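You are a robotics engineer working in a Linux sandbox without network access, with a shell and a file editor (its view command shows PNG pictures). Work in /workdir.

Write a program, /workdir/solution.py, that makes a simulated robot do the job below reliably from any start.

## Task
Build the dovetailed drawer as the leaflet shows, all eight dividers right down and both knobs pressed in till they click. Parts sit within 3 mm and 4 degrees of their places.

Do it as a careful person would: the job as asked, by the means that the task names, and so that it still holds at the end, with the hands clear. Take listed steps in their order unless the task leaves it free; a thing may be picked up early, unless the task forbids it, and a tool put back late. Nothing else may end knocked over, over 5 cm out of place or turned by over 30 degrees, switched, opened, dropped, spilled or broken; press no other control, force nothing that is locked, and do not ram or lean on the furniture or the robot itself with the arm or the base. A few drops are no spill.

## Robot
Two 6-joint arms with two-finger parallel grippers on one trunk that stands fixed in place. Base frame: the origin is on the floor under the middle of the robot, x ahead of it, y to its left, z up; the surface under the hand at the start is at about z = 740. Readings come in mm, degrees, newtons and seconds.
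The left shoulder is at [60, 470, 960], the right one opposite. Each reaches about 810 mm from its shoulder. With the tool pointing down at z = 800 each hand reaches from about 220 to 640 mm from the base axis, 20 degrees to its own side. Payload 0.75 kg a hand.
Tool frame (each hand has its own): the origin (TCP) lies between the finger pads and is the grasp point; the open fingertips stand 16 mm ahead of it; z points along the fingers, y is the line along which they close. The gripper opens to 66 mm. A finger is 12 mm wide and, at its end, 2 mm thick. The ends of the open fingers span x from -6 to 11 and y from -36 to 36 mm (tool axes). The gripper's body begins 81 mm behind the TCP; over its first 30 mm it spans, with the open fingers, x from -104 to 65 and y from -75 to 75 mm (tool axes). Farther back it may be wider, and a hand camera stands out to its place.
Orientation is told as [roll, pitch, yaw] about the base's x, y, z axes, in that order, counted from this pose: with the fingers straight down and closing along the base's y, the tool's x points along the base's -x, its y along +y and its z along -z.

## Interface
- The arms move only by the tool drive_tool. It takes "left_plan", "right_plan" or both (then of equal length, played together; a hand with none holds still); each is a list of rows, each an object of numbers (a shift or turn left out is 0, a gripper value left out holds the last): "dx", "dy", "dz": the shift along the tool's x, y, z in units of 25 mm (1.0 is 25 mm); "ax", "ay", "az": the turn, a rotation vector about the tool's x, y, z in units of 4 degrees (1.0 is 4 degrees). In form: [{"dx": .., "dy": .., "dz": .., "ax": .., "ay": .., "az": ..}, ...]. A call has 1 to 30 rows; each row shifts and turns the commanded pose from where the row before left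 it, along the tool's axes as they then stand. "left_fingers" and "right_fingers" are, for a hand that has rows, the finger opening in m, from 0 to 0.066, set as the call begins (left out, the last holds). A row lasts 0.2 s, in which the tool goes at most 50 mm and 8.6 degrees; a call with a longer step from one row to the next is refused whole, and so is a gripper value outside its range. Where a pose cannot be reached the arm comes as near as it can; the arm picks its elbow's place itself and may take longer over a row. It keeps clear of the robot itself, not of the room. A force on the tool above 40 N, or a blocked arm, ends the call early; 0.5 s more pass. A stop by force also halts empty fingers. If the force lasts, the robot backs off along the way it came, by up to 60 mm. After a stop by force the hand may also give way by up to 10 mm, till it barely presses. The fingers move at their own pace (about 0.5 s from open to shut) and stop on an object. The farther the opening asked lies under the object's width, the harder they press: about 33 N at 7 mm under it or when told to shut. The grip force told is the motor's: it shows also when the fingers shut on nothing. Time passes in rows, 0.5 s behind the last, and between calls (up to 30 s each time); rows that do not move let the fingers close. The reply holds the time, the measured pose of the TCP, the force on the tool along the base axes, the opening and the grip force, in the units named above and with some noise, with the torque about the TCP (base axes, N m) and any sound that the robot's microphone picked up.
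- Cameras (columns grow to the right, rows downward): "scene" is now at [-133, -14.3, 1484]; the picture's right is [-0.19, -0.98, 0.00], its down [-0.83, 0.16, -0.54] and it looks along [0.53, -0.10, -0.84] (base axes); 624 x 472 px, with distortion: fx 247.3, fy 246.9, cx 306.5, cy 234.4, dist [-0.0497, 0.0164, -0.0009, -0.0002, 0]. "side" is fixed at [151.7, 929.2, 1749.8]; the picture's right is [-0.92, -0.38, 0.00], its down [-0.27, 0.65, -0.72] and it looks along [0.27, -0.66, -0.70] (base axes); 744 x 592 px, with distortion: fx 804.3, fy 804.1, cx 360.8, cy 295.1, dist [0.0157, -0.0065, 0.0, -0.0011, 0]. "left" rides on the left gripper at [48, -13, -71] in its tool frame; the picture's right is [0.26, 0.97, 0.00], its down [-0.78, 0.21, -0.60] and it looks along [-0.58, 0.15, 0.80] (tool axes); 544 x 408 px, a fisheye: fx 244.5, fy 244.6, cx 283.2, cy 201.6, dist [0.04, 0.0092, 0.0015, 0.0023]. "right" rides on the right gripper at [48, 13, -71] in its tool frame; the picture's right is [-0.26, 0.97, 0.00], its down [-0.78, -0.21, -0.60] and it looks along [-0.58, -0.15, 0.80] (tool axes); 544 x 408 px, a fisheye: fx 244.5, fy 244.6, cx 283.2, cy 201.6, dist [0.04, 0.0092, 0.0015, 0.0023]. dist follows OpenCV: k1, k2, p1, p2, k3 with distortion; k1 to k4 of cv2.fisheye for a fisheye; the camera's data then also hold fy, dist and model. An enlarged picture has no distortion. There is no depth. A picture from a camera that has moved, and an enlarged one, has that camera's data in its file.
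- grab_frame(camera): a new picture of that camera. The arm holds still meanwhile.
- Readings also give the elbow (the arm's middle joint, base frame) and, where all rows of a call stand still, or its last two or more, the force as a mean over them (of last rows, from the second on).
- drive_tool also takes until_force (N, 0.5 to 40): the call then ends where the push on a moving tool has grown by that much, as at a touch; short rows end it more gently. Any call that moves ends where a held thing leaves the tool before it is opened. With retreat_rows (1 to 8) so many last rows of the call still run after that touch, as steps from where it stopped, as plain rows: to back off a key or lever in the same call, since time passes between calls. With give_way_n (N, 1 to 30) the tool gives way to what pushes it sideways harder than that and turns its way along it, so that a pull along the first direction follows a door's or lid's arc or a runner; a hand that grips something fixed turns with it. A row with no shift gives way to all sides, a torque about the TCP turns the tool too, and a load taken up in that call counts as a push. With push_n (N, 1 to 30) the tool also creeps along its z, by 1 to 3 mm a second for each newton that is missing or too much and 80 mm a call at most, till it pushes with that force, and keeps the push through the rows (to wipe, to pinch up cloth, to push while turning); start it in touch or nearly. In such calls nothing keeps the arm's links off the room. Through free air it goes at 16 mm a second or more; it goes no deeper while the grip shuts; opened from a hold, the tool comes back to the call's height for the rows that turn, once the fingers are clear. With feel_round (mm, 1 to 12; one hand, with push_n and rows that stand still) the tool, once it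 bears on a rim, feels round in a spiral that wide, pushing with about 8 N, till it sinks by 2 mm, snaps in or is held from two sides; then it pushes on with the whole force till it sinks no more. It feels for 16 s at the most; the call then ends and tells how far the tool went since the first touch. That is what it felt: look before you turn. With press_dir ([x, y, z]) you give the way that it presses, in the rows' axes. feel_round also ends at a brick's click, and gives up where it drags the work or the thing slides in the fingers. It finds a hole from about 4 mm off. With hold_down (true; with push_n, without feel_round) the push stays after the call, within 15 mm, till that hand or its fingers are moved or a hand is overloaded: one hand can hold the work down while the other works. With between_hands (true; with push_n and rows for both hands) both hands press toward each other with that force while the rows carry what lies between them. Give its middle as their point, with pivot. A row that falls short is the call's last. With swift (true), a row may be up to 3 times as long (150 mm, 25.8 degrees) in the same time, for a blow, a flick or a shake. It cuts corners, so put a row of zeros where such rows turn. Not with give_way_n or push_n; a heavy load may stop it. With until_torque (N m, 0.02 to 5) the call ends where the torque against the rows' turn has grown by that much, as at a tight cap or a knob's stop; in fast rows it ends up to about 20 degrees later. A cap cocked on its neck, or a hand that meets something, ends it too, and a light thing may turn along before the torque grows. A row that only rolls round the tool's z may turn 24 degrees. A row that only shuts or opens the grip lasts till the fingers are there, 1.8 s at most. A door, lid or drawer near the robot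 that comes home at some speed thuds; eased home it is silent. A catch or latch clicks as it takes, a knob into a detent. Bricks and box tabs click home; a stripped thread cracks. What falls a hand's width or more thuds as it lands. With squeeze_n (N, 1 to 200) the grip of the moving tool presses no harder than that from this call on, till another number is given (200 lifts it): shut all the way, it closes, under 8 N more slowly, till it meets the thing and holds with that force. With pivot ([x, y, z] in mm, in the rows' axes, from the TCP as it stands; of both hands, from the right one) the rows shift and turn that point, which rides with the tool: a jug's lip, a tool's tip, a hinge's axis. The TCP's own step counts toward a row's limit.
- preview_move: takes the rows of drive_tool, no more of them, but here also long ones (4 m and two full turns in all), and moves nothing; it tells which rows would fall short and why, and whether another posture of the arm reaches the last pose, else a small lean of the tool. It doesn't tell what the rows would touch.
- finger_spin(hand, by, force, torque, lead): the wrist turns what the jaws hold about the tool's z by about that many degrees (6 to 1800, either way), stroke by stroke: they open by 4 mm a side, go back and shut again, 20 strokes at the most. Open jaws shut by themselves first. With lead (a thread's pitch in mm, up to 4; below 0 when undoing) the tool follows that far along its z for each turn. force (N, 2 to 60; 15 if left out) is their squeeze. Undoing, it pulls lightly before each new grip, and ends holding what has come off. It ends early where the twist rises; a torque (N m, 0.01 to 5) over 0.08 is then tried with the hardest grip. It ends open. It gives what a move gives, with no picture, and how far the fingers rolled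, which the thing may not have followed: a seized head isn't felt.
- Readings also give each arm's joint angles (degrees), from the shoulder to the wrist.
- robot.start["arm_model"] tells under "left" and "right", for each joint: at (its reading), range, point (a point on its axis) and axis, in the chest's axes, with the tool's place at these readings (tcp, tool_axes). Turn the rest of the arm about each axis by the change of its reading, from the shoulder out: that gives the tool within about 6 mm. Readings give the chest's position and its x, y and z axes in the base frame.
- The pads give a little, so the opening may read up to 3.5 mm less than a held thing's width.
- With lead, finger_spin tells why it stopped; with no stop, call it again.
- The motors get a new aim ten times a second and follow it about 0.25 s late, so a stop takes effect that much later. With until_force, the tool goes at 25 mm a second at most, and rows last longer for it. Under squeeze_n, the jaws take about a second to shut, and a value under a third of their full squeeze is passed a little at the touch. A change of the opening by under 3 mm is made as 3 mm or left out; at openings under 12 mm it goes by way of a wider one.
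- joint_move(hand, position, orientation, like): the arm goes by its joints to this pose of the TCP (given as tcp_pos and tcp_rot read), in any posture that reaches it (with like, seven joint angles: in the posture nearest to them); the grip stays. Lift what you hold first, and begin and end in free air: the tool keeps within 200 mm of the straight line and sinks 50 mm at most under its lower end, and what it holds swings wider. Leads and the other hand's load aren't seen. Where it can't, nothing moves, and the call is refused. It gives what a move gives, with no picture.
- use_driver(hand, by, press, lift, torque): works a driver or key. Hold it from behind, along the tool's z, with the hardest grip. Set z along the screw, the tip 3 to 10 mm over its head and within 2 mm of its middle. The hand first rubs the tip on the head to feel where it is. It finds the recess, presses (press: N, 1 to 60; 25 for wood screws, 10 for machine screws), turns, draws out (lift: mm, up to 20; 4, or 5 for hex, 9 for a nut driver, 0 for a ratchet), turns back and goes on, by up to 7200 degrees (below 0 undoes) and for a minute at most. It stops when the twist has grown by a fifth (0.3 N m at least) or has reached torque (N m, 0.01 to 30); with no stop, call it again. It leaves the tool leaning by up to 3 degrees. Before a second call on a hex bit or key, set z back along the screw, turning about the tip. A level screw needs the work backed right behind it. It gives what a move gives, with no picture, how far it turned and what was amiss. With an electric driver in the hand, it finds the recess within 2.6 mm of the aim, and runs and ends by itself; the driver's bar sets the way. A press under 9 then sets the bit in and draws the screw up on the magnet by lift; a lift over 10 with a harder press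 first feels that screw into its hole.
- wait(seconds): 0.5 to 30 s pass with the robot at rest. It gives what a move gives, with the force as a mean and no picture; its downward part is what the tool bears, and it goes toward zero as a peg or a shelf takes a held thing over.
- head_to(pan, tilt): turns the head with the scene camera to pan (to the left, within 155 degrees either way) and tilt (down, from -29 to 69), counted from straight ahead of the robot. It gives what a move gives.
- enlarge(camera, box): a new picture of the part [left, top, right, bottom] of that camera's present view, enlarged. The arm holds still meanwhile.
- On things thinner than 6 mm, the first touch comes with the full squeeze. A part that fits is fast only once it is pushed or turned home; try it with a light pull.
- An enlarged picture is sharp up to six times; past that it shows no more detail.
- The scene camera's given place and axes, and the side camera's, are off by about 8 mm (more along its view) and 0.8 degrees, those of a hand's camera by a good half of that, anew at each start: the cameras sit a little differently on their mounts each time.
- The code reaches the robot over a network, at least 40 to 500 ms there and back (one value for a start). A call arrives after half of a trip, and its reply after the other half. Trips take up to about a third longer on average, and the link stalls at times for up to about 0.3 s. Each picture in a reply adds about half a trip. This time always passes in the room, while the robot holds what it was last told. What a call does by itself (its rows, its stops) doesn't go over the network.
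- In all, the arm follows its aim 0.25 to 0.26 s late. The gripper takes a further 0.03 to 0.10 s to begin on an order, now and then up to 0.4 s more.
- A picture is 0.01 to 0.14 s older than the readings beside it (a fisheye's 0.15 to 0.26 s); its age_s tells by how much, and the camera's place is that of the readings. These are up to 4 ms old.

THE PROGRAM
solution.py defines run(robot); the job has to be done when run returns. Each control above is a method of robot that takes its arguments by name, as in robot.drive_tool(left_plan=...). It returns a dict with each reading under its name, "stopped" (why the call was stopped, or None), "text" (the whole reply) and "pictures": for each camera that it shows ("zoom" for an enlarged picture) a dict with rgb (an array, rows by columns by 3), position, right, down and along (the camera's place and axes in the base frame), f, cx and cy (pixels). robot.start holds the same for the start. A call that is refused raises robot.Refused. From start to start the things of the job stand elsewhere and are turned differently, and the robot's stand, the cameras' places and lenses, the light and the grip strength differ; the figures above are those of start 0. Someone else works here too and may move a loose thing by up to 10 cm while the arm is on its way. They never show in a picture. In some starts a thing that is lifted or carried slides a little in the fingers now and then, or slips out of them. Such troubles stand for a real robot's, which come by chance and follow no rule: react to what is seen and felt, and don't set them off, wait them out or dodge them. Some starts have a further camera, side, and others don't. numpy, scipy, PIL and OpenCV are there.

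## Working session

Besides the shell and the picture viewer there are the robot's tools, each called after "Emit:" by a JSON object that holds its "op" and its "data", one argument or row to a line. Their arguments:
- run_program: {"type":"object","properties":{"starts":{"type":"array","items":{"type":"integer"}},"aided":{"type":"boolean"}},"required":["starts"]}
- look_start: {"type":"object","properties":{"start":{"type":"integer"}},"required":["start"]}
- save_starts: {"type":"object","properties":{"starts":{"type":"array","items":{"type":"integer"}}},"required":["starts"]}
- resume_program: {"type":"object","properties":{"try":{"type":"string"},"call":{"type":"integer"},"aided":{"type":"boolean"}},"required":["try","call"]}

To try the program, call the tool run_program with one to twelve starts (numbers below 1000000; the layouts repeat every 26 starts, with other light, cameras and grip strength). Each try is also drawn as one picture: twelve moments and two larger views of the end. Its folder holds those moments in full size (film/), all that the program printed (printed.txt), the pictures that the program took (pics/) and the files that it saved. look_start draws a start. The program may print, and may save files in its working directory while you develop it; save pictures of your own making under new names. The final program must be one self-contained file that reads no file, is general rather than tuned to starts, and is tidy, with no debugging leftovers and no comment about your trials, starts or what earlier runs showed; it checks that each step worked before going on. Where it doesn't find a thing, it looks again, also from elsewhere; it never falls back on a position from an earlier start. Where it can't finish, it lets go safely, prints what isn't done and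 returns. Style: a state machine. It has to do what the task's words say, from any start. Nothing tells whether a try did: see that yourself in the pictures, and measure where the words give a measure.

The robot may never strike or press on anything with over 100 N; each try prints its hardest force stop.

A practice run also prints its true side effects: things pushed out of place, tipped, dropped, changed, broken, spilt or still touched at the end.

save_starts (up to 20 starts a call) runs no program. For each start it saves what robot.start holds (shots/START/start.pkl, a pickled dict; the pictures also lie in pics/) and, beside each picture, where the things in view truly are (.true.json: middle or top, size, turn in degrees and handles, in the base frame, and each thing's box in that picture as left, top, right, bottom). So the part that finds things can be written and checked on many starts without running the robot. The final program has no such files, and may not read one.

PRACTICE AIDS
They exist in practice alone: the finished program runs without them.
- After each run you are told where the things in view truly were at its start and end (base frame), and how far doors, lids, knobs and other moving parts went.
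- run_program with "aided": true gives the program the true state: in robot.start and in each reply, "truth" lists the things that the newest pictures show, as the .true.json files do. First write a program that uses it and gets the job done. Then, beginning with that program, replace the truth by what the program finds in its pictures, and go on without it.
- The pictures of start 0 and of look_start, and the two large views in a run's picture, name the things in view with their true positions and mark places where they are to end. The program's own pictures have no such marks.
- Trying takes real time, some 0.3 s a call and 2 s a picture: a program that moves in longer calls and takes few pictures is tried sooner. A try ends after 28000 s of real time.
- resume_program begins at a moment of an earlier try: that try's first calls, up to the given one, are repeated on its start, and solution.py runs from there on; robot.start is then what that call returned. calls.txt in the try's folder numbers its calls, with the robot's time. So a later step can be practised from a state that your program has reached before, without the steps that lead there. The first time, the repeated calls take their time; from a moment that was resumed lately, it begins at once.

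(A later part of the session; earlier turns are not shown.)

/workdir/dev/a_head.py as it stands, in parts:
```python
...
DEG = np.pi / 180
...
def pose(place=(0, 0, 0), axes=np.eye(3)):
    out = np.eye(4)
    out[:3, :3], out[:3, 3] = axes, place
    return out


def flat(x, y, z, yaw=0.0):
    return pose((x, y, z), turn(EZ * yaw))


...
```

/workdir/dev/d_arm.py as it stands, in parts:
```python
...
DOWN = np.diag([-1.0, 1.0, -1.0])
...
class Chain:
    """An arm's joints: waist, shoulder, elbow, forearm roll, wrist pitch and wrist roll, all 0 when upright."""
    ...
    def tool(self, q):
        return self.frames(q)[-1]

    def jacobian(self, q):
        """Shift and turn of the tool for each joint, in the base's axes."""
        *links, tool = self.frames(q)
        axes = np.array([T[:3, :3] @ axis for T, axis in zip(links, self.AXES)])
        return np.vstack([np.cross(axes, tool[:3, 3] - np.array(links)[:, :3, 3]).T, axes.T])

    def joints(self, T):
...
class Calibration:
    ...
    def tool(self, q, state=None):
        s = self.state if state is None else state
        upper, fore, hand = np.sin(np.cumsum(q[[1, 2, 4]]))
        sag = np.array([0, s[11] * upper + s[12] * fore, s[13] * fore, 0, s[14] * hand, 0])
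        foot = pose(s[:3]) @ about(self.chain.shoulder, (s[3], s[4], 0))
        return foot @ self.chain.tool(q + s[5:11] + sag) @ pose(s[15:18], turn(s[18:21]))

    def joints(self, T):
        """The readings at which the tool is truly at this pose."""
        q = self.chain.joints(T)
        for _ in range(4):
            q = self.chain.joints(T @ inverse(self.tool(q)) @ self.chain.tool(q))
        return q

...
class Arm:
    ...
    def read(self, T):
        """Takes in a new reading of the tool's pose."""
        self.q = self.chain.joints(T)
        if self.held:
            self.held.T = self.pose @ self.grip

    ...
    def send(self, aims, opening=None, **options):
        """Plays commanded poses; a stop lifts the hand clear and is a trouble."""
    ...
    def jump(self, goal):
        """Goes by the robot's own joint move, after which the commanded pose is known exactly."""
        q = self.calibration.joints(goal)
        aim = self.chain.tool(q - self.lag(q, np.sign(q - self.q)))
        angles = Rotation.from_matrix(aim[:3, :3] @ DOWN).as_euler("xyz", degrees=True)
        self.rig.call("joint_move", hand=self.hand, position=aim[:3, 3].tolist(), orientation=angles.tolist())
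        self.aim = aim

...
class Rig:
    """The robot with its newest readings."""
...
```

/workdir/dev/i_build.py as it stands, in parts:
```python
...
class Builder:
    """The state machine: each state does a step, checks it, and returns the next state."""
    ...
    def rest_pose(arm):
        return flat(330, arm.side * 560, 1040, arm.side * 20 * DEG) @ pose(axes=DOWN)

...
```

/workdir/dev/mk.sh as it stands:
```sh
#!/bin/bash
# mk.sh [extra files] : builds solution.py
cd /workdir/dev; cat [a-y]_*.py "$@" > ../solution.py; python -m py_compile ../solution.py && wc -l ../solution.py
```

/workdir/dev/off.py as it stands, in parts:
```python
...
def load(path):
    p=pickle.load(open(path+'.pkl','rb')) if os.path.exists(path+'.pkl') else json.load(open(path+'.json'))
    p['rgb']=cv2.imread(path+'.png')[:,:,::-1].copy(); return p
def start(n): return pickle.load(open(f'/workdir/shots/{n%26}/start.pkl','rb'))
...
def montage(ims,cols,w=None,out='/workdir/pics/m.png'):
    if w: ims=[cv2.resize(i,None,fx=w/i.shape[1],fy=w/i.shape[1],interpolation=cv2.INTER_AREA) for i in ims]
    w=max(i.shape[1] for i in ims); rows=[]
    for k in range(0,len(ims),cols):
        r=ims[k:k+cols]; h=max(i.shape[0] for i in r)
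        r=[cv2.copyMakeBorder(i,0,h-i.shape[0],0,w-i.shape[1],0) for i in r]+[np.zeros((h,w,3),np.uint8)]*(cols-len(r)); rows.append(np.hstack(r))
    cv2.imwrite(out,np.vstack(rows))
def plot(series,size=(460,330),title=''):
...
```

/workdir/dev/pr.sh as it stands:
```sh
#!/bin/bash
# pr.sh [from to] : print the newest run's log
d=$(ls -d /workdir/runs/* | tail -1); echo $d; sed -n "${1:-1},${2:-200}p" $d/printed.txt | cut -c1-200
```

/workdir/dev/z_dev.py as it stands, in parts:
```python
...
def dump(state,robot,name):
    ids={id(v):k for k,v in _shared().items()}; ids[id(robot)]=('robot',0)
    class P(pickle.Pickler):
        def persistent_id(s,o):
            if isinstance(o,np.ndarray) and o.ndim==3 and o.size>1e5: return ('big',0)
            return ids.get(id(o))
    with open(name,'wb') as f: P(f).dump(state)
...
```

Emit:
{"op": "resume_program", "data": {
  "try": "018_start0",
  "call": 79
}}

```text
start 0: the program ran to its end; ended at 327 s after 92 calls; force stops 0; side effects: none; picture: runs/022_start0/film.png
truly, at the start (base frame, mm): oak drawer bottom middle [594.0, -27.0, 745.0], turned -17.0 degrees; dovetailed side middle [572.0, 128.0, 768.0], turned -108.0 degrees; dovetailed side middle [576.0, -176.0, 768.0], turned 85.0 degrees; ash back board middle [518.0, 373.0, 768.0], turned -25.0 degrees; walnut face board middle [606.0, -478.0, 768.0], turned -169.0 degrees; long divider middle [526.0, 263.0, 767.0], turned 0.0 degrees; long divider middle [526.0, 228.0, 767.0], turned 0.0 degrees; long divider middle [525.0, 193.0, 767.0], turned 0.0 degrees; short divider middle [563.0, -266.0, 767.0], turned -2.0 degrees; short divider middle [562.0, -301.0, 767.0], turned -2.0 degrees; short divider middle [561.0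, -336.0, 767.0], turned -2.0 degrees; short divider middle [560.0, -371.0, 767.0], turned -2.0 degrees; short divider middle [559.0, -406.0, 767.0], turned -2.0 degrees; turned knob middle [714.0, -283.0, 760.0], turned -72.0 degrees; turned knob middle [732.0, -340.0, 760.0], turned -72.0 degrees; wide grooved holder middle [561.0, -336.0, 749.0], turned -92.0 degrees
truly, at the end (base frame, mm): oak drawer bottom middle [377.0, -21.0, 745.0], turned -2.0 degrees; dovetailed side middle [255.0, -19.0, 768.0], turned -1.0 degrees; dovetailed side middle [501.0, -26.0, 768.0], turned 176.0 degrees; ash back board middle [386.0, 65.0, 768.0], turned 176.0 degrees; walnut face board middle [375.0, -106.0, 768.0], turned -2.0 degrees; long divider middle [526.0, 263.0, 767.0], turned 0.0 degrees; long divider middle [526.0, 228.0, 767.0], turned 0.0 degrees; long divider middle [525.0, 193.0, 767.0], turned 0.0 degrees; short divider middle [563.0, -266.0, 767.0], turned -2.0 degrees; short divider middle [562.0, -301.0, 767.0], turned -2.0 degrees; short divider middle [561.0, -336.0, 767.0], turned -2.0 degrees; short divider middle [560.0, -371.0, 767.0], turned -2.0 degrees; short divider middle [559.0, -406.0, 767.0], turned -2.0 degrees; turned knob middle [433.0, -126.0, 768.0], turned -2.0 degrees; turned knob middle [731.0, -341.0, 760.0], turned -72.0 degrees; wide grooved holder middle [561.0, -336.0, 749.0], turned -92.0 degrees
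 148 r 4 miss [ 0.8  0.0  1.3 -0.1 -0.2  0.0] F [ 5.0  1.0  4.0] w 45.4 
  move 150 r 7 miss [-0.6 -0.8 -3.1 -0.2  0.2 -0.1] F [-3.0 -1.0 -6.0] w 22.4  off [-154.5 -293.7   60.1   -0.3   -0.2  -70.7]
  look 150 corr [ 0.1  0.2  0.6 -0.0 -0.0  0.0] sup 0.68 part 0.66/94 grip [ 0.2 -0.1 -0.2  0.0  0.6  0.0]  off [-154.5 -293.4   60.5    0.0    0.4  -70.7] 1s
[151] bring knob 1 t=298 real=135
  move 152 r 19 miss [ 1.7 -1.0  1.8 -0.1 -0.4 -0.2] F [-10.0  -5.0   2.0] w 22.4  off [-31.0  -1.9  64.8  -0.4   0.1  -0.2]
  look 152 corr [-0.6  0.7  0.2  0.3 -0.2  0.1] sup 0.74 0.70 part 0.73/157 grip [ 0.3 -0.0 -0.1  0.0 -0.6  0.1]  off [-30.3  -1.4  65.3  -0.6  -0.8  -0.1] 3s
[154] start_knob knob 1 t=303 real=141
  move 155 r 7 miss [ 1.3 -1.0  0.6 -0.2 -0.4 -0.2] F [-9.0 -5.0  5.0] w 22.4  off [-23.0  -1.5   5.6  -0.4   0.2  -0.2]
  look 155 corr [-0.5 -0.4 -0.5  0.1 -0.0  0.1] sup 0.73 0.70 part 0.74/154 grip [-0.0 -0.0 -0.0  0.0 -0.1  0.1]  off [-23.4  -0.9   5.2  -0.5  -0.0  -0.2] 3s
  move 158 r 6 miss [-1.1 -0.2  0.4 -0.0 -0.2  0.1] F [-9.0 -5.0  4.0] w 22.4  off [-14.2   1.1   0.4  -0.2   0.0   0.1]
  look 158 corr [-0.3 -0.1  0.5  0.2 -0.0 -0.0] sup 0.70 0.70 part 0.73/149 grip [-0.0 -0.0  0.1  0.0  0.2  0.0]  off [-14.4   1.4   0.8  -0.2  -0.0   0.0] 3s
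  move 161 r 2 miss [ 0.9 -0.7  0.0 -0.1 -0.2 -0.2] F [-10.0  -5.0   3.0] w 22.4  off [-12.6  -1.0   0.0  -0.2   0.1  -0.2]
  move 162 r 9 miss [ 0.5 -0.3 -0.7 -0.1 -0.0 -0.1] F [-10.0  -7.0   3.0] w 22.4  off [-4.3 -0.6 -0.8 -0.0  0.1 -0.1]
  look 162 corr [-0.6 -0.4  0.4  0.1 -0.1  0.0] sup 0.67 0.70 part 0.72/136 grip [ 0.0  0.0 -0.0  0.0  0.0  0.0]  off [-5.4 -0.1 -0.4 -0.1  0.0 -0.2] 3s
  move 165 r 6 miss [ 1.1 -1.6 -0.9 -0.2  0.2 -0.3] F [-12.0  -9.0   4.0] w 22.4  off [-1.6 -1.2 -1.0  0.2  0.2 -0.3]
  look 165 corr [-0.6 -0.0  0.4  0.1 -0.1  0.1] sup 0.67 0.69 part 0.69/126 grip [ 0.1  0.0 -0.1  0.0  0.0  0.0]  off [-2.0 -0.4 -0.5  0.1  0.1 -0.2] 4s
[167] release knob 1 t=320 real=169
  move 169 r 6 miss [ 1.3  0.9  2.1  0.2  0.0 -0.3] F [-2.0  0.0 -7.0] w 46.4 
[169] check knob 1 t=326 real=174
  look 169 corr [-0.8  0.3  0.9 -0.3 -0.2 -0.1] sup 0.73 0.70 part 0.77/130  3s
checked [-2.1 -0.3 -0.6 -0.0 -0.5 -0.4]
END real 176 [('side', array([ 2.6,  0.1,  0.9, -0.2, -0.2, -1.4])), ('side', array([-1.3, -2.9,  0.2, -0.3, -0.1,  1.0])), ('back', array([-2.1,  1.0, -0.0,  0.0,  0.0,  0.6])), ('face', array([ 1.0, -1.7,  0.0,  0.0,  0.0,  0.7])), ('knob', array([ 1.4, -3.1, -0.6,  0.5, -0.0,  0.4]))]
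```

```bash
cd /workdir; dev/pr.sh | grep -A14 slide_board | cut -c1-180
```

```text
[93] slide_board the back t=186 real=24
  move 94 l 3 miss [-0.1  0.2 -3.0  0.1  0.1  0.3] F [ 5.0 -3.0  2.0] w 15.7  off [ 0.3 -7.3 59.9 -0.1 -0.2  0.3]
  look 94 corr [-0.3  1.4 -0.6 -0.0 -0.0 -0.1] sup 0.61 0.83 part 0.65/552 grip [-0.1 -0.0 -0.1 -0.0  0.1 -0.0]  off [ 0.6 -8.7 59.5 -0.0 -0.0  0.3] 3s
  move 97 l 3 miss [ 0.7 -1.1  0.5 -0.1 -0.2  0.1] F [-9.0 12.0 -1.0] w 15.7  off [-0.9 -2.9 59.6  0.1  0.2  0.1]
  move 98 l 6 miss [ 1.1 -0.6  2.9 -0.3 -0.1 -0.0] F [ 3.0 -3.0  4.0] w 15.7  off [-1.2 -1.2 51.9  0.3  0.2 -0.0]
  move 99 l 8 miss [ 9.6 -2.4 15.4 -1.4 -1.4  0.1] F [ 6.0 -3.0 19.0] w 15.7  off [-10.9   1.1  36.0   1.3   1.5   0.1]
  look 99 corr [-0.2  1.5 -0.6 -0.1  0.0  0.0] sup 0.62 0.67 part 0.61/570 grip [  2.7   0.1  -0.4   0.2 -10.4   0.0]  off [ 1.0 -1.3 32.5  1.2 -9.0  0.1] 3s
gap -1.059915191732756
  move 102 l 14 miss [10.3 -6.4 27.3 -1.9 -1.8  0.2] F [  1.0   3.0  28.0] w 15.7  off [-12.0   4.2  26.1   1.8   1.9   0.2]
  move 104 l 30 miss [10.5 -3.0 27.1 -1.9 -2.0  0.3] F [-8.0 18.0 25.0] w 15.7  off [-12.2   5.3  26.0   1.8   2.0   0.3]
  look 104 corr [ 0.2  1.1 -0.2 -0.1  0.1 -0.0] sup 0.48 0.54 part 0.42/508 grip [ 2.3  0.4 -0.7  0.4  0.1 -0.4]  off [-16.4  -0.4  27.0   1.5   2.1   1.2] 3s
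[106] release the back t=210 real=52
  move 108 l 6 miss [-0.3 -1.1  1.1 -0.0  0.1 -0.1] F [-1.0  2.0 -7.0] w 37.8 
[108] check the back t=216 real=55
  look 108 corr [ 0.3  0.4 -0.1  0.1  0.0 -0.0] sup 0.45 0.56 part 0.34/513  2s
--
[125] slide_board the face t=254 real=89
  move 126 r 3 miss [-0.1  0.1 -1.3 -0.3  0.1  0.1] F [ 3.0  3.0  2.0] w 17.6  off [-0.2 -7.2 61.7 -0.3  0.1  0.1]
  look 126 corr [-0.5 -1.0  0.2 -0.0 -0.0 -0.0] sup 0.70 0.68 part 0.78/555 grip [-0.2  0.0  0.1 -0.0 -0.0 -0.0]  off [-0.5 -8.3 61.8 -0.4  0.1  0.1] 3s
  move 129 r 3 miss [ 0.9  1.1  1.4  0.1 -0.3  0.2] F [ -8.0 -10.0   0.0] w 17.6  off [ 1.1 -2.8 60.3  0.2 -0.3  0.2]
  move 130 r 6 miss [-0.9  0.1  1.8  0.2  0.0  0.1] F [-2.0 -1.0  4.0] w 17.6  off [-0.9 -1.8 50.8  0.2  0.0  0.1]
  move 131 r 8 miss [-0.5  2.0  5.6  0.4 -0.0  0.2] F [  0.0   1.0  10.0] w 17.6  off [-0.6  0.2 25.6  0.4  0.0  0.2]
  look 131 corr [-0.3 -1.0 -0.4  0.1  0.0 -0.1] sup 0.67 0.68 part 0.75/542 grip [-0.4  0.0  0.1  0.3  1.8 -0.0]  off [ 0.3 -0.1 24.7  0.8 -1.8  0.3] 3s
gap 2.910503756007671
  move 134 r 10 miss [ 0.9  2.7  2.9  0.5 -0.6  0.3] F [-11.0  -9.0   5.0] w 17.6  off [ 1.2  1.1  0.7  0.5 -0.5  0.3]
  move 135 r 4 miss [ 1.0 -0.2  2.8 -0.1 -0.3  0.3] F [-12.0 -12.0   4.0] w 17.6  off [ 1.2  1.3  0.7 -0.1 -0.3  0.3]
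  look 135 corr [-0.2 -0.7 -0.1  0.1 -0.0  0.0] sup 0.69 0.65 part 0.70/528 grip [ 0.2 -0.0 -0.1 -0.1 -0.2  0.0]  off [ 0.4 -0.2  0.7 -0.1 -0.1  0.1] 3s
[137] release the face t=271 real=115
  move 139 r 5 miss [ 1.0  0.3  1.1 -0.2  0.0  0.0] F [-2.0 -1.0 -7.0] w 39.7 
[139] check the face t=277 real=118
  look 139 corr [-0.8 -0.3 -0.3  0.4  0.1  0.0] sup 0.64 0.67 part 0.72/693  2s
```

```bash
cd /workdir; cat > /tmp/mv.py <<'E'
import sys,numpy as np
np.set_printoptions(precision=2,suppress=True,linewidth=200,floatmode='fixed',sign=' ')
for f in sys.argv[1:]:
    for l in open(f):
        n,h,free,held,(q0,qt,q,aim,hd)=eval(l); q0,qt,q,aim=map(np.array,(q0,qt,q,aim))
        if free: print(n,h[0],held[:4].ljust(4),'d',np.clip(qt-q0,-9.99,9.99),'miss',q-qt,'lag',q-aim)
E
python /tmp/mv.py runs/022_start0/moves.txt; sed -n 12,14p runs/022_start0/moves.txt
```

```text
81 l      d [ 9.99 -9.99  9.99 -3.75 -9.99  9.99] miss [-0.11 -0.03  0.14  0.15 -0.03  0.04] lag [-0.22  0.40  0.74 -0.04 -0.08 -0.22]
84 l      d [-0.29  1.37  1.29  0.36 -2.52 -1.26] miss [-0.12 -0.14 -0.11  0.07 -0.25 -0.30] lag [ 0.04  0.27 -0.09 -0.05 -0.02  0.02]
86 l      d [ 0.31  3.47  0.91 -0.51 -3.92  0.71] miss [-0.01  0.01 -0.19  0.06  0.26 -0.07] lag [-0.18  0.36 -0.23  0.09  0.37 -0.31]
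88 l back d [ 0.01 -7.57 -3.42  0.01  9.99  0.00] miss [ 0.01  0.28  0.07 -0.02 -0.03 -0.09] lag [-0.15  3.07  0.74  0.04 -0.09 -0.36]
91 l back d [-9.99  0.07 -0.70  0.19 -0.09  9.99] miss [-0.00  0.00  0.17 -0.10 -0.05  0.17] lag [ 0.10  0.35  0.88 -0.05 -0.13 -0.10]
94 l back d [-0.37  1.55  0.55  0.46 -2.62 -0.84] miss [ 0.03  0.31  0.08 -0.09 -0.25 -0.25] lag [ 0.13  0.66 -0.05 -0.17 -0.01 -0.08]
97 l back d [-0.28  0.75 -1.27  0.01  0.50 -0.02] miss [-0.03  0.06 -0.22  0.07 -0.04 -0.17] lag [ 0.08  0.57  0.58 -0.07 -0.15 -0.18]
108 l      d [ 0.00 -5.42 -1.50 -1.09  6.76  1.74] miss [-0.07  0.02 -0.27 -0.11  0.26  0.11] lag [-0.00  2.91  0.41 -0.10  0.13 -0.08]
112 l      d [ 9.99 -9.99  9.99 -9.99  9.99 -9.99] miss [-0.23 -0.24  0.24  0.05 -0.08 -0.11] lag [-0.39  0.05  0.79 -0.01 -0.07 -0.06]
113 r      d [ 9.99  9.99 -9.99  0.16 -9.99 -9.99] miss [-0.03 -0.04 -0.43 -0.02  0.46  0.15] lag [-0.08  0.45  0.56 -0.02  0.10  0.26]
116 r      d [-0.27  0.26  3.81  0.36 -4.51 -0.49] miss [-0.04 -0.04 -0.17  0.24  0.13 -0.23] lag [ 0.10  0.42 -0.34  0.12  0.38 -0.04]
118 r      d [-0.01  2.87  1.38 -0.09 -4.22  0.06] miss [-0.17 -0.19 -0.04 -0.10 -0.08  0.24] lag [ 0.02  0.26 -0.30 -0.10  0.24  0.18]
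120 r face d [-0.07 -6.49 -4.04 -0.04  9.99  0.04] miss [-0.01  0.56  0.00  0.08 -0.04 -0.04] lag [ 0.10  3.32  0.78  0.01 -0.18  0.01]
123 r face d [ 9.99 -9.99  9.99  0.41 -8.33 -9.99] miss [-0.02  0.09  0.23 -0.03 -0.35  0.26] lag [-0.08  0.37  1.00 -0.02 -0.50  0.33]
126 r face d [ 0.16  1.50  1.03  0.46 -2.76 -0.28] miss [ 0.08  0.29 -0.23 -0.17  0.23  0.04] lag [ 0.01  0.61 -0.51 -0.18  0.50  0.25]
129 r face d [ 0.21  0.61 -0.48  0.18 -0.46  0.26] miss [ 0.06 -0.06 -0.18 -0.14 -0.08 -0.08] lag [ 0.03  0.41  0.71 -0.23  0.31 -0.05]
139 r      d [-0.04 -5.00 -1.58 -0.17  6.54  0.31] miss [-0.01  0.14 -0.50 -0.13  0.48  0.05] lag [ 0.09  3.01  0.30 -0.15  0.15  0.04]
143 r      d [-9.99  9.99 -9.99 -0.29 -9.99  9.99] miss [ 0.00  0.27 -0.62 -0.20  0.57  0.28] lag [-0.00  0.81 -0.07 -0.28  0.49  0.29]
146 r      d [-0.01  3.37  1.99  0.67 -5.74 -0.88] miss [ 0.03  0.17 -0.68 -0.36  0.78  0.25] lag [ 0.07  0.85 -1.07 -0.52  1.12  0.47]
148 r      d [-0.04  1.93  0.66  0.59 -2.91 -0.47] miss [ 0.02 -0.04 -0.14 -0.17  0.02  0.08] lag [ 0.12  0.72 -0.87 -0.51  0.76  0.43]
150 r knob d [-0.06 -6.75 -1.19 -0.40  7.91  0.49] miss [ 0.01  0.19  0.16 -0.29 -0.11  0.25] lag [ 0.11  3.45  0.40 -0.47  0.09  0.40]
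152 r knob d [ 9.99 -9.99  9.99  9.99 -0.95 -9.99] miss [-0.09 -0.26 -0.03 -0.38 -0.20  0.27] lag [-0.09  0.30  0.28 -0.71 -0.05  0.66]
155 r knob d [ 1.28  8.39 -0.64  5.34 -5.58 -6.22] miss [-0.03 -0.19  0.14 -0.25 -0.43  0.13] lag [-0.08  0.25  0.44 -0.68  0.32  0.65]
158 r knob d [ 1.05  1.41 -1.50 -0.15  0.01  1.17] miss [ 0.09 -0.24  0.38  0.15 -0.27 -0.26] lag [ 0.02  0.12  0.75 -0.36 -0.03  0.01]
161 r knob d [ 0.13  0.49 -0.81 -0.34  0.32  0.66] miss [-0.06 -0.04  0.06 -0.04 -0.23  0.02] lag [-0.08  0.20  0.62 -0.48 -0.18  0.17]
169 r      d [-0.06 -6.70 -0.68 -6.11  5.47  7.82] miss [-0.02 -0.07 -0.29  0.01  0.16  0.37] lag [ 0.09  2.73  0.29 -0.45  0.09  0.53]
(108, 'left', True, '', [[-57.114, 50.393, 75.263, 10.623, 47.781, 120.169], [-57.111, 44.972, 73.767, 9.535, 54.538, 121.91], [-57.184, 44.987, 73.493, 9.426, 54.796, 122.017], [-57.179, 42.076, 73.081, 9.527, 54.662, 122.096], [-1.0, -1.0, -1.0, -1.0, 1.0, 1.0]])
(112, 'left', True, '', [[-57.125, 44.875, 73.747, 9.49, 54.582, 122.063], [20.383, -3.17, 97.99, -1.365, 85.025, 3.076], [20.151, -3.409, 98.227, -1.318, 84.949, 2.968], [20.546, -3.459, 97.442, -1.304, 85.021, 3.031], [1.0, 1.0, -1.0, -1.0, 1.0, -1.0]])
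(113, 'right', True, '', [[-19.369, -0.651, 93.495, 5.518, 86.428, -0.917], [-3.19, 56.088, 52.423, 5.68, 72.577, -15.49], [-3.224, 56.05, 51.996, 5.662, 73.041, -15.343], [-3.148, 55.603, 51.437, 5.686, 72.942, -15.606], [1.0, 1.0, -1.0, -1.0, 1.0, -1.0]])
```

```bash
cd /workdir; cat > /tmp/e11.py <<'E'
def run(robot):
    rig=Rig(robot); rng=np.random.default_rng(1); log=[]
    for a in rig.arms: a.jump(Builder.rest_pose(a))
    for a,ps in((rig.left,[((365,0,860),0),((520,250,860),0)]),(rig.right,[((420,-20,860),90),((560,-330,860),0)])):
        for p,yaw in ps:
            G=flat(*p,yaw*DEG)@pose(axes=DOWN); a.jump(G); q0=a.chain.joints(G); qa=a.chain.joints(a.aim)
            for k in range(45):
                qt=q0+rng.uniform(-1,1,6)*np.array([1.5,4,4,2,3,2])*DEG
                n=(3,6,12)[k%3]
                a.send([a.chain.tool(qa+(qt-qa)*i/n) for i in range(1,n+1)]+[a.chain.tool(qt)]*(1+2*(k%2)))
                log.append((a.hand,p,n,qa,qt,a.q,np.array(rig.reply[a.hand+'_joint angles']))); qa=qt
        a.jump(Builder.rest_pose(a))
    pickle.dump(log,open('log.pkl','wb'))
E
dev/mk.sh z_dev.py /tmp/e11.py
```

```text
1684 ../solution.py
```

Emit:
{"op": "run_program", "data": {
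  "starts": [0,5]
}}

```text
start 0: the program ran to its end; ended at 485 s after 188 calls; force stops 0; side effects: none; picture: runs/023_start0/film.png
truly, at the start (base frame, mm): oak drawer bottom middle [594.0, -27.0, 745.0], turned -17.0 degrees; dovetailed side middle [572.0, 128.0, 768.0], turned -108.0 degrees; dovetailed side middle [576.0, -176.0, 768.0], turned 85.0 degrees; ash back board middle [518.0, 373.0, 768.0], turned -25.0 degrees; walnut face board middle [606.0, -478.0, 768.0], turned -169.0 degrees; long divider middle [526.0, 263.0, 767.0], turned 0.0 degrees; long divider middle [526.0, 228.0, 767.0], turned 0.0 degrees; long divider middle [525.0, 193.0, 767.0], turned 0.0 degrees; short divider middle [563.0, -266.0, 767.0], turned -2.0 degrees; short divider middle [562.0, -301.0, 767.0], turned -2.0 degrees; short divider middle [561.0, -336.0, 767.0], turned -2.0 degrees; short divider middle [560.0, -371.0, 767.0], turned -2.0 degrees; short divider middle [559.0, -406.0, 767.0], turned -2.0 degrees; turned knob middle [714.0, -283.0, 760.0], turned -72.0 degrees; turned knob middle [732.0, -340.0, 760.0], turned -72.0 degrees; wide grooved holder middle [561.0, -336.0, 749.0], turned -92.0 degrees
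truly, at the end (base frame, mm): oak drawer bottom middle [594.0, -27.0, 745.0], turned -17.0 degrees; dovetailed side middle [572.0, 128.0, 768.0], turned -108.0 degrees; dovetailed side middle [576.0, -176.0, 768.0], turned 85.0 degrees; ash back board middle [518.0, 373.0, 768.0], turned -25.0 degrees; walnut face board middle [606.0, -478.0, 768.0], turned -169.0 degrees; long divider middle [526.0, 263.0, 767.0], turned 0.0 degrees; long divider middle [525.0, 231.0, 767.0], turned 0.0 degrees; long divider middle [525.0, 193.0, 767.0], turned 0.0 degrees; short divider middle [563.0, -266.0, 767.0], turned -2.0 degrees; short divider middle [562.0, -301.0, 767.0], turned -2.0 degrees; short divider middle [561.0, -336.0, 767.0], turned -2.0 degrees; short divider middle [560.0, -371.0, 767.0], turned -2.0 degrees; short divider middle [559.0, -406.0, 767.0], turned -2.0 degrees; turned knob middle [714.0, -283.0, 760.0], turned -72.0 degrees; turned knob middle [732.0, -340.0, 760.0], turned -72.0 degrees; wide grooved holder middle [561.0, -336.0, 749.0], turned -92.0 degrees

start 5: the program ran to its end; ended at 478 s after 188 calls; force stops 0; side effects: none; picture: runs/023_start5/film.png
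truly, at the start (base frame, mm): oak drawer bottom middle [477.0, -13.0, 745.0], turned 100.0 degrees; dovetailed side middle [471.0, 149.0, 768.0], turned -93.0 degrees; dovetailed side middle [563.0, -174.0, 768.0], turned 85.0 degrees; ash back board middle [601.0, 362.0, 768.0], turned 6.0 degrees; walnut face board middle [537.0, -479.0, 768.0], turned -177.0 degrees; long divider middle [487.0, 296.0, 767.0], turned 4.0 degrees; long divider middle [489.0, 262.0, 767.0], turned 4.0 degrees; long divider middle [491.0, 227.0, 767.0], turned 4.0 degrees; short divider middle [367.0, -265.0, 767.0], turned 8.0 degrees; short divider middle [372.0, -299.0, 767.0], turned 8.0 degrees; short divider middle [376.0, -334.0, 767.0], turned 8.0 degrees; short divider middle [381.0, -369.0, 767.0], turned 8.0 degrees; short divider middle [386.0, -403.0, 767.0], turned 8.0 degrees; turned knob middle [520.0, -246.0, 760.0], turned -84.0 degrees; turned knob middle [526.0, -306.0, 760.0], turned -84.0 degrees; wide grooved holder middle [376.0, -334.0, 749.0], turned -82.0 degrees
truly, at the end (base frame, mm): oak drawer bottom middle [477.0, -13.0, 745.0], turned 100.0 degrees; dovetailed side middle [471.0, 149.0, 768.0], turned -93.0 degrees; dovetailed side middle [563.0, -174.0, 768.0], turned 85.0 degrees; ash back board middle [601.0, 362.0, 768.0], turned 6.0 degrees; walnut face board middle [537.0, -479.0, 768.0], turned -177.0 degrees; long divider middle [487.0, 296.0, 767.0], turned 4.0 degrees; long divider middle [489.0, 262.0, 767.0], turned 4.0 degrees; long divider middle [491.0, 227.0, 767.0], turned 4.0 degrees; short divider middle [367.0, -265.0, 767.0], turned 8.0 degrees; short divider middle [372.0, -299.0, 767.0], turned 8.0 degrees; short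 divider middle [376.0, -334.0, 767.0], turned 8.0 degrees; short divider middle [381.0, -369.0, 767.0], turned 8.0 degrees; short divider middle [386.0, -403.0, 767.0], turned 8.0 degrees; turned knob middle [520.0, -246.0, 760.0], turned -84.0 degrees; turned knob middle [526.0, -306.0, 760.0], turned -84.0 degrees; wide grooved holder middle [376.0, -334.0, 749.0], turned -82.0 degrees
```

```bash
cd /workdir; cat > /tmp/t.py <<'E'
exec(open('/workdir/dev/off.py').read())
ims=[]
for d in('runs/023_start0','runs/023_start5'):
    log=pickle.load(open(d+'/log.pkl','rb'))
    for key in dict.fromkeys((l[0],l[1]) for l in log):
        L=[l for l in log if (l[0],l[1])==key]; c=Chain(start(0),key[0])
        L=[l for l in L if c.tool(l[5])[2,3]>815]
        D=np.array([l[4]-l[3] for l in L])/DEG; E=np.array([l[5]-l[4] for l in L])/DEG
        big=(abs(D)>[.3,2.6,1.2,.5,.7,.5])
        print(d[-6:],key,len(L))
        for j in range(6):
            p,m=E[big[:,j]&(D[:,j]>0),j],E[big[:,j]&(D[:,j]<0),j]; print('   j%d + %.2f±%.2f - %.2f±%.2f'%(j,p.mean(),p.std(),m.mean(),m.std()),end='')
        print()
        use=big[:,:3].all(1); A=[];y=[]
        for l,dd,u in zip(L,D,use):
            if u:
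                J=c.jacobian(l[4])[:3]*DEG; A.append(np.c_[J*-np.clip(dd/np.array([.3,2.6,1.2,.4,.5,.4]),-1,1),J[:,:3]][:,[0,1,2,3,4,6,7,8]]); y.append(c.tool(l[5])[:3,3]-c.tool(l[4])[:3,3])
        A,y=np.vstack(A),np.concatenate(y); x=np.linalg.lstsq(A,y,rcond=None)[0]; r=(y-A@x).reshape(-1,3)
        print('   pos fit friction',x[:5],'sag',x[5:],'res',r.std(0),use.sum())
        if d.endswith('0') and key[1][0]<450:
            ims+=[plot([(D[:,j],E[:,j],1)],size=(400,260),title='j%d'%j) for j in range(6)]
montage(ims,4)
E
python /tmp/t.py
```

```text
start0 ('left', (365, 0, 860)) 44
   j0 + -0.08±0.07 - 0.20±0.07   j1 + 0.45±0.25 - 3.26±0.24   j2 + -0.26±0.45 - 0.36±0.42   j3 + -0.22±0.11 - 0.04±0.16   j4 + 0.06±0.41 - 0.42±0.36   j5 + -0.02±0.17 - 0.21±0.15
   pos fit friction [ 0.13  1.35  0.43  0.15  0.15] sag [ 0.01  1.70  0.39] res [ 0.51  0.67  0.71] 17
start0 ('left', (520, 250, 860)) 42
   j0 + -0.12±0.05 - 0.16±0.06   j1 + 0.45±0.27 - 3.09±0.19   j2 + -0.16±0.23 - 0.70±0.34   j3 + -0.19±0.10 - 0.15±0.09   j4 + -0.16±0.17 - 0.25±0.20   j5 + -0.18±0.13 - 0.14±0.12
   pos fit friction [ 0.12  1.28  0.54  0.21  0.14] sag [ 0.03  1.75  0.24] res [ 0.65  0.59  0.54] 9
start0 ('right', (420, -20, 860)) 40
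   j0 + -0.06±0.06 - 0.14±0.07   j1 + 0.29±0.23 - 2.97±0.22   j2 + 0.29±0.56 - 0.80±0.32   j3 + -0.09±0.14 - 0.16±0.11   j4 + -0.20±0.25 - -0.01±0.37   j5 + -0.05±0.15 - 0.23±0.10
   pos fit friction [ 0.10  1.29  0.38  0.12  0.20] sag [ 0.03  1.62  0.54] res [ 0.57  0.43  0.83] 14
start0 ('right', (560, -330, 860)) 42
   j0 + -0.18±0.10 - 0.12±0.08   j1 + -0.01±0.20 - 2.55±0.24   j2 + 0.32±0.27 - 1.15±0.31   j3 + -0.20±0.09 - 0.06±0.11   j4 + -0.35±0.24 - 0.08±0.31   j5 + -0.03±0.15 - 0.18±0.13
   pos fit friction [ 0.12  1.27  0.47  0.15  0.06] sag [-0.05  1.32  0.63] res [ 0.69  0.79  0.72] 11
start5 ('left', (365, 0, 860)) 43
   j0 + -0.07±0.06 - 0.18±0.06   j1 + 0.52±0.32 - 3.13±0.20   j2 + -0.16±0.50 - 0.30±0.59   j3 + -0.11±0.10 - 0.08±0.15   j4 + 0.15±0.39 - 0.48±0.40   j5 + -0.08±0.12 - 0.20±0.10
   pos fit friction [ 0.12  1.25  0.34  0.10  0.10] sag [ 0.04  1.63  0.42] res [ 0.68  0.78  0.90] 17
start5 ('left', (520, 250, 860)) 42
   j0 + -0.12±0.07 - 0.15±0.08   j1 + 0.50±0.25 - 2.97±0.15   j2 + -0.17±0.22 - 0.67±0.34   j3 + -0.14±0.09 - 0.17±0.12   j4 + -0.25±0.22 - 0.19±0.24   j5 + -0.21±0.19 - 0.21±0.12
   pos fit friction [ 0.13  1.20  0.47  0.08  0.14] sag [-0.02  1.73  0.24] res [ 0.77  0.51  0.58] 9
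start5 ('right', (420, -20, 860)) 39
   j0 + -0.11±0.07 - 0.11±0.06   j1 + 0.24±0.28 - 2.81±0.19   j2 + 0.46±0.46 - 0.93±0.53   j3 + -0.08±0.14 - 0.17±0.15   j4 + -0.41±0.28 - -0.05±0.34   j5 + -0.09±0.12 - 0.30±0.15
   pos fit friction [ 0.11  1.19  0.33  0.07  0.19] sag [ 0.00  1.59  0.54] res [ 0.72  0.66  1.00] 13
start5 ('right', (560, -330, 860)) 42
   j0 + -0.15±0.09 - 0.10±0.11   j1 + 0.15±0.19 - 2.38±0.23   j2 + 0.27±0.29 - 1.00±0.32   j3 + -0.18±0.06 - -0.00±0.10   j4 + -0.35±0.28 - 0.15±0.20   j5 + -0.03±0.16 - 0.22±0.21
   pos fit friction [ 0.07  1.07  0.45  0.02  0.16] sag [-0.07  1.22  0.58] res [ 0.50  0.73  1.10] 11
```

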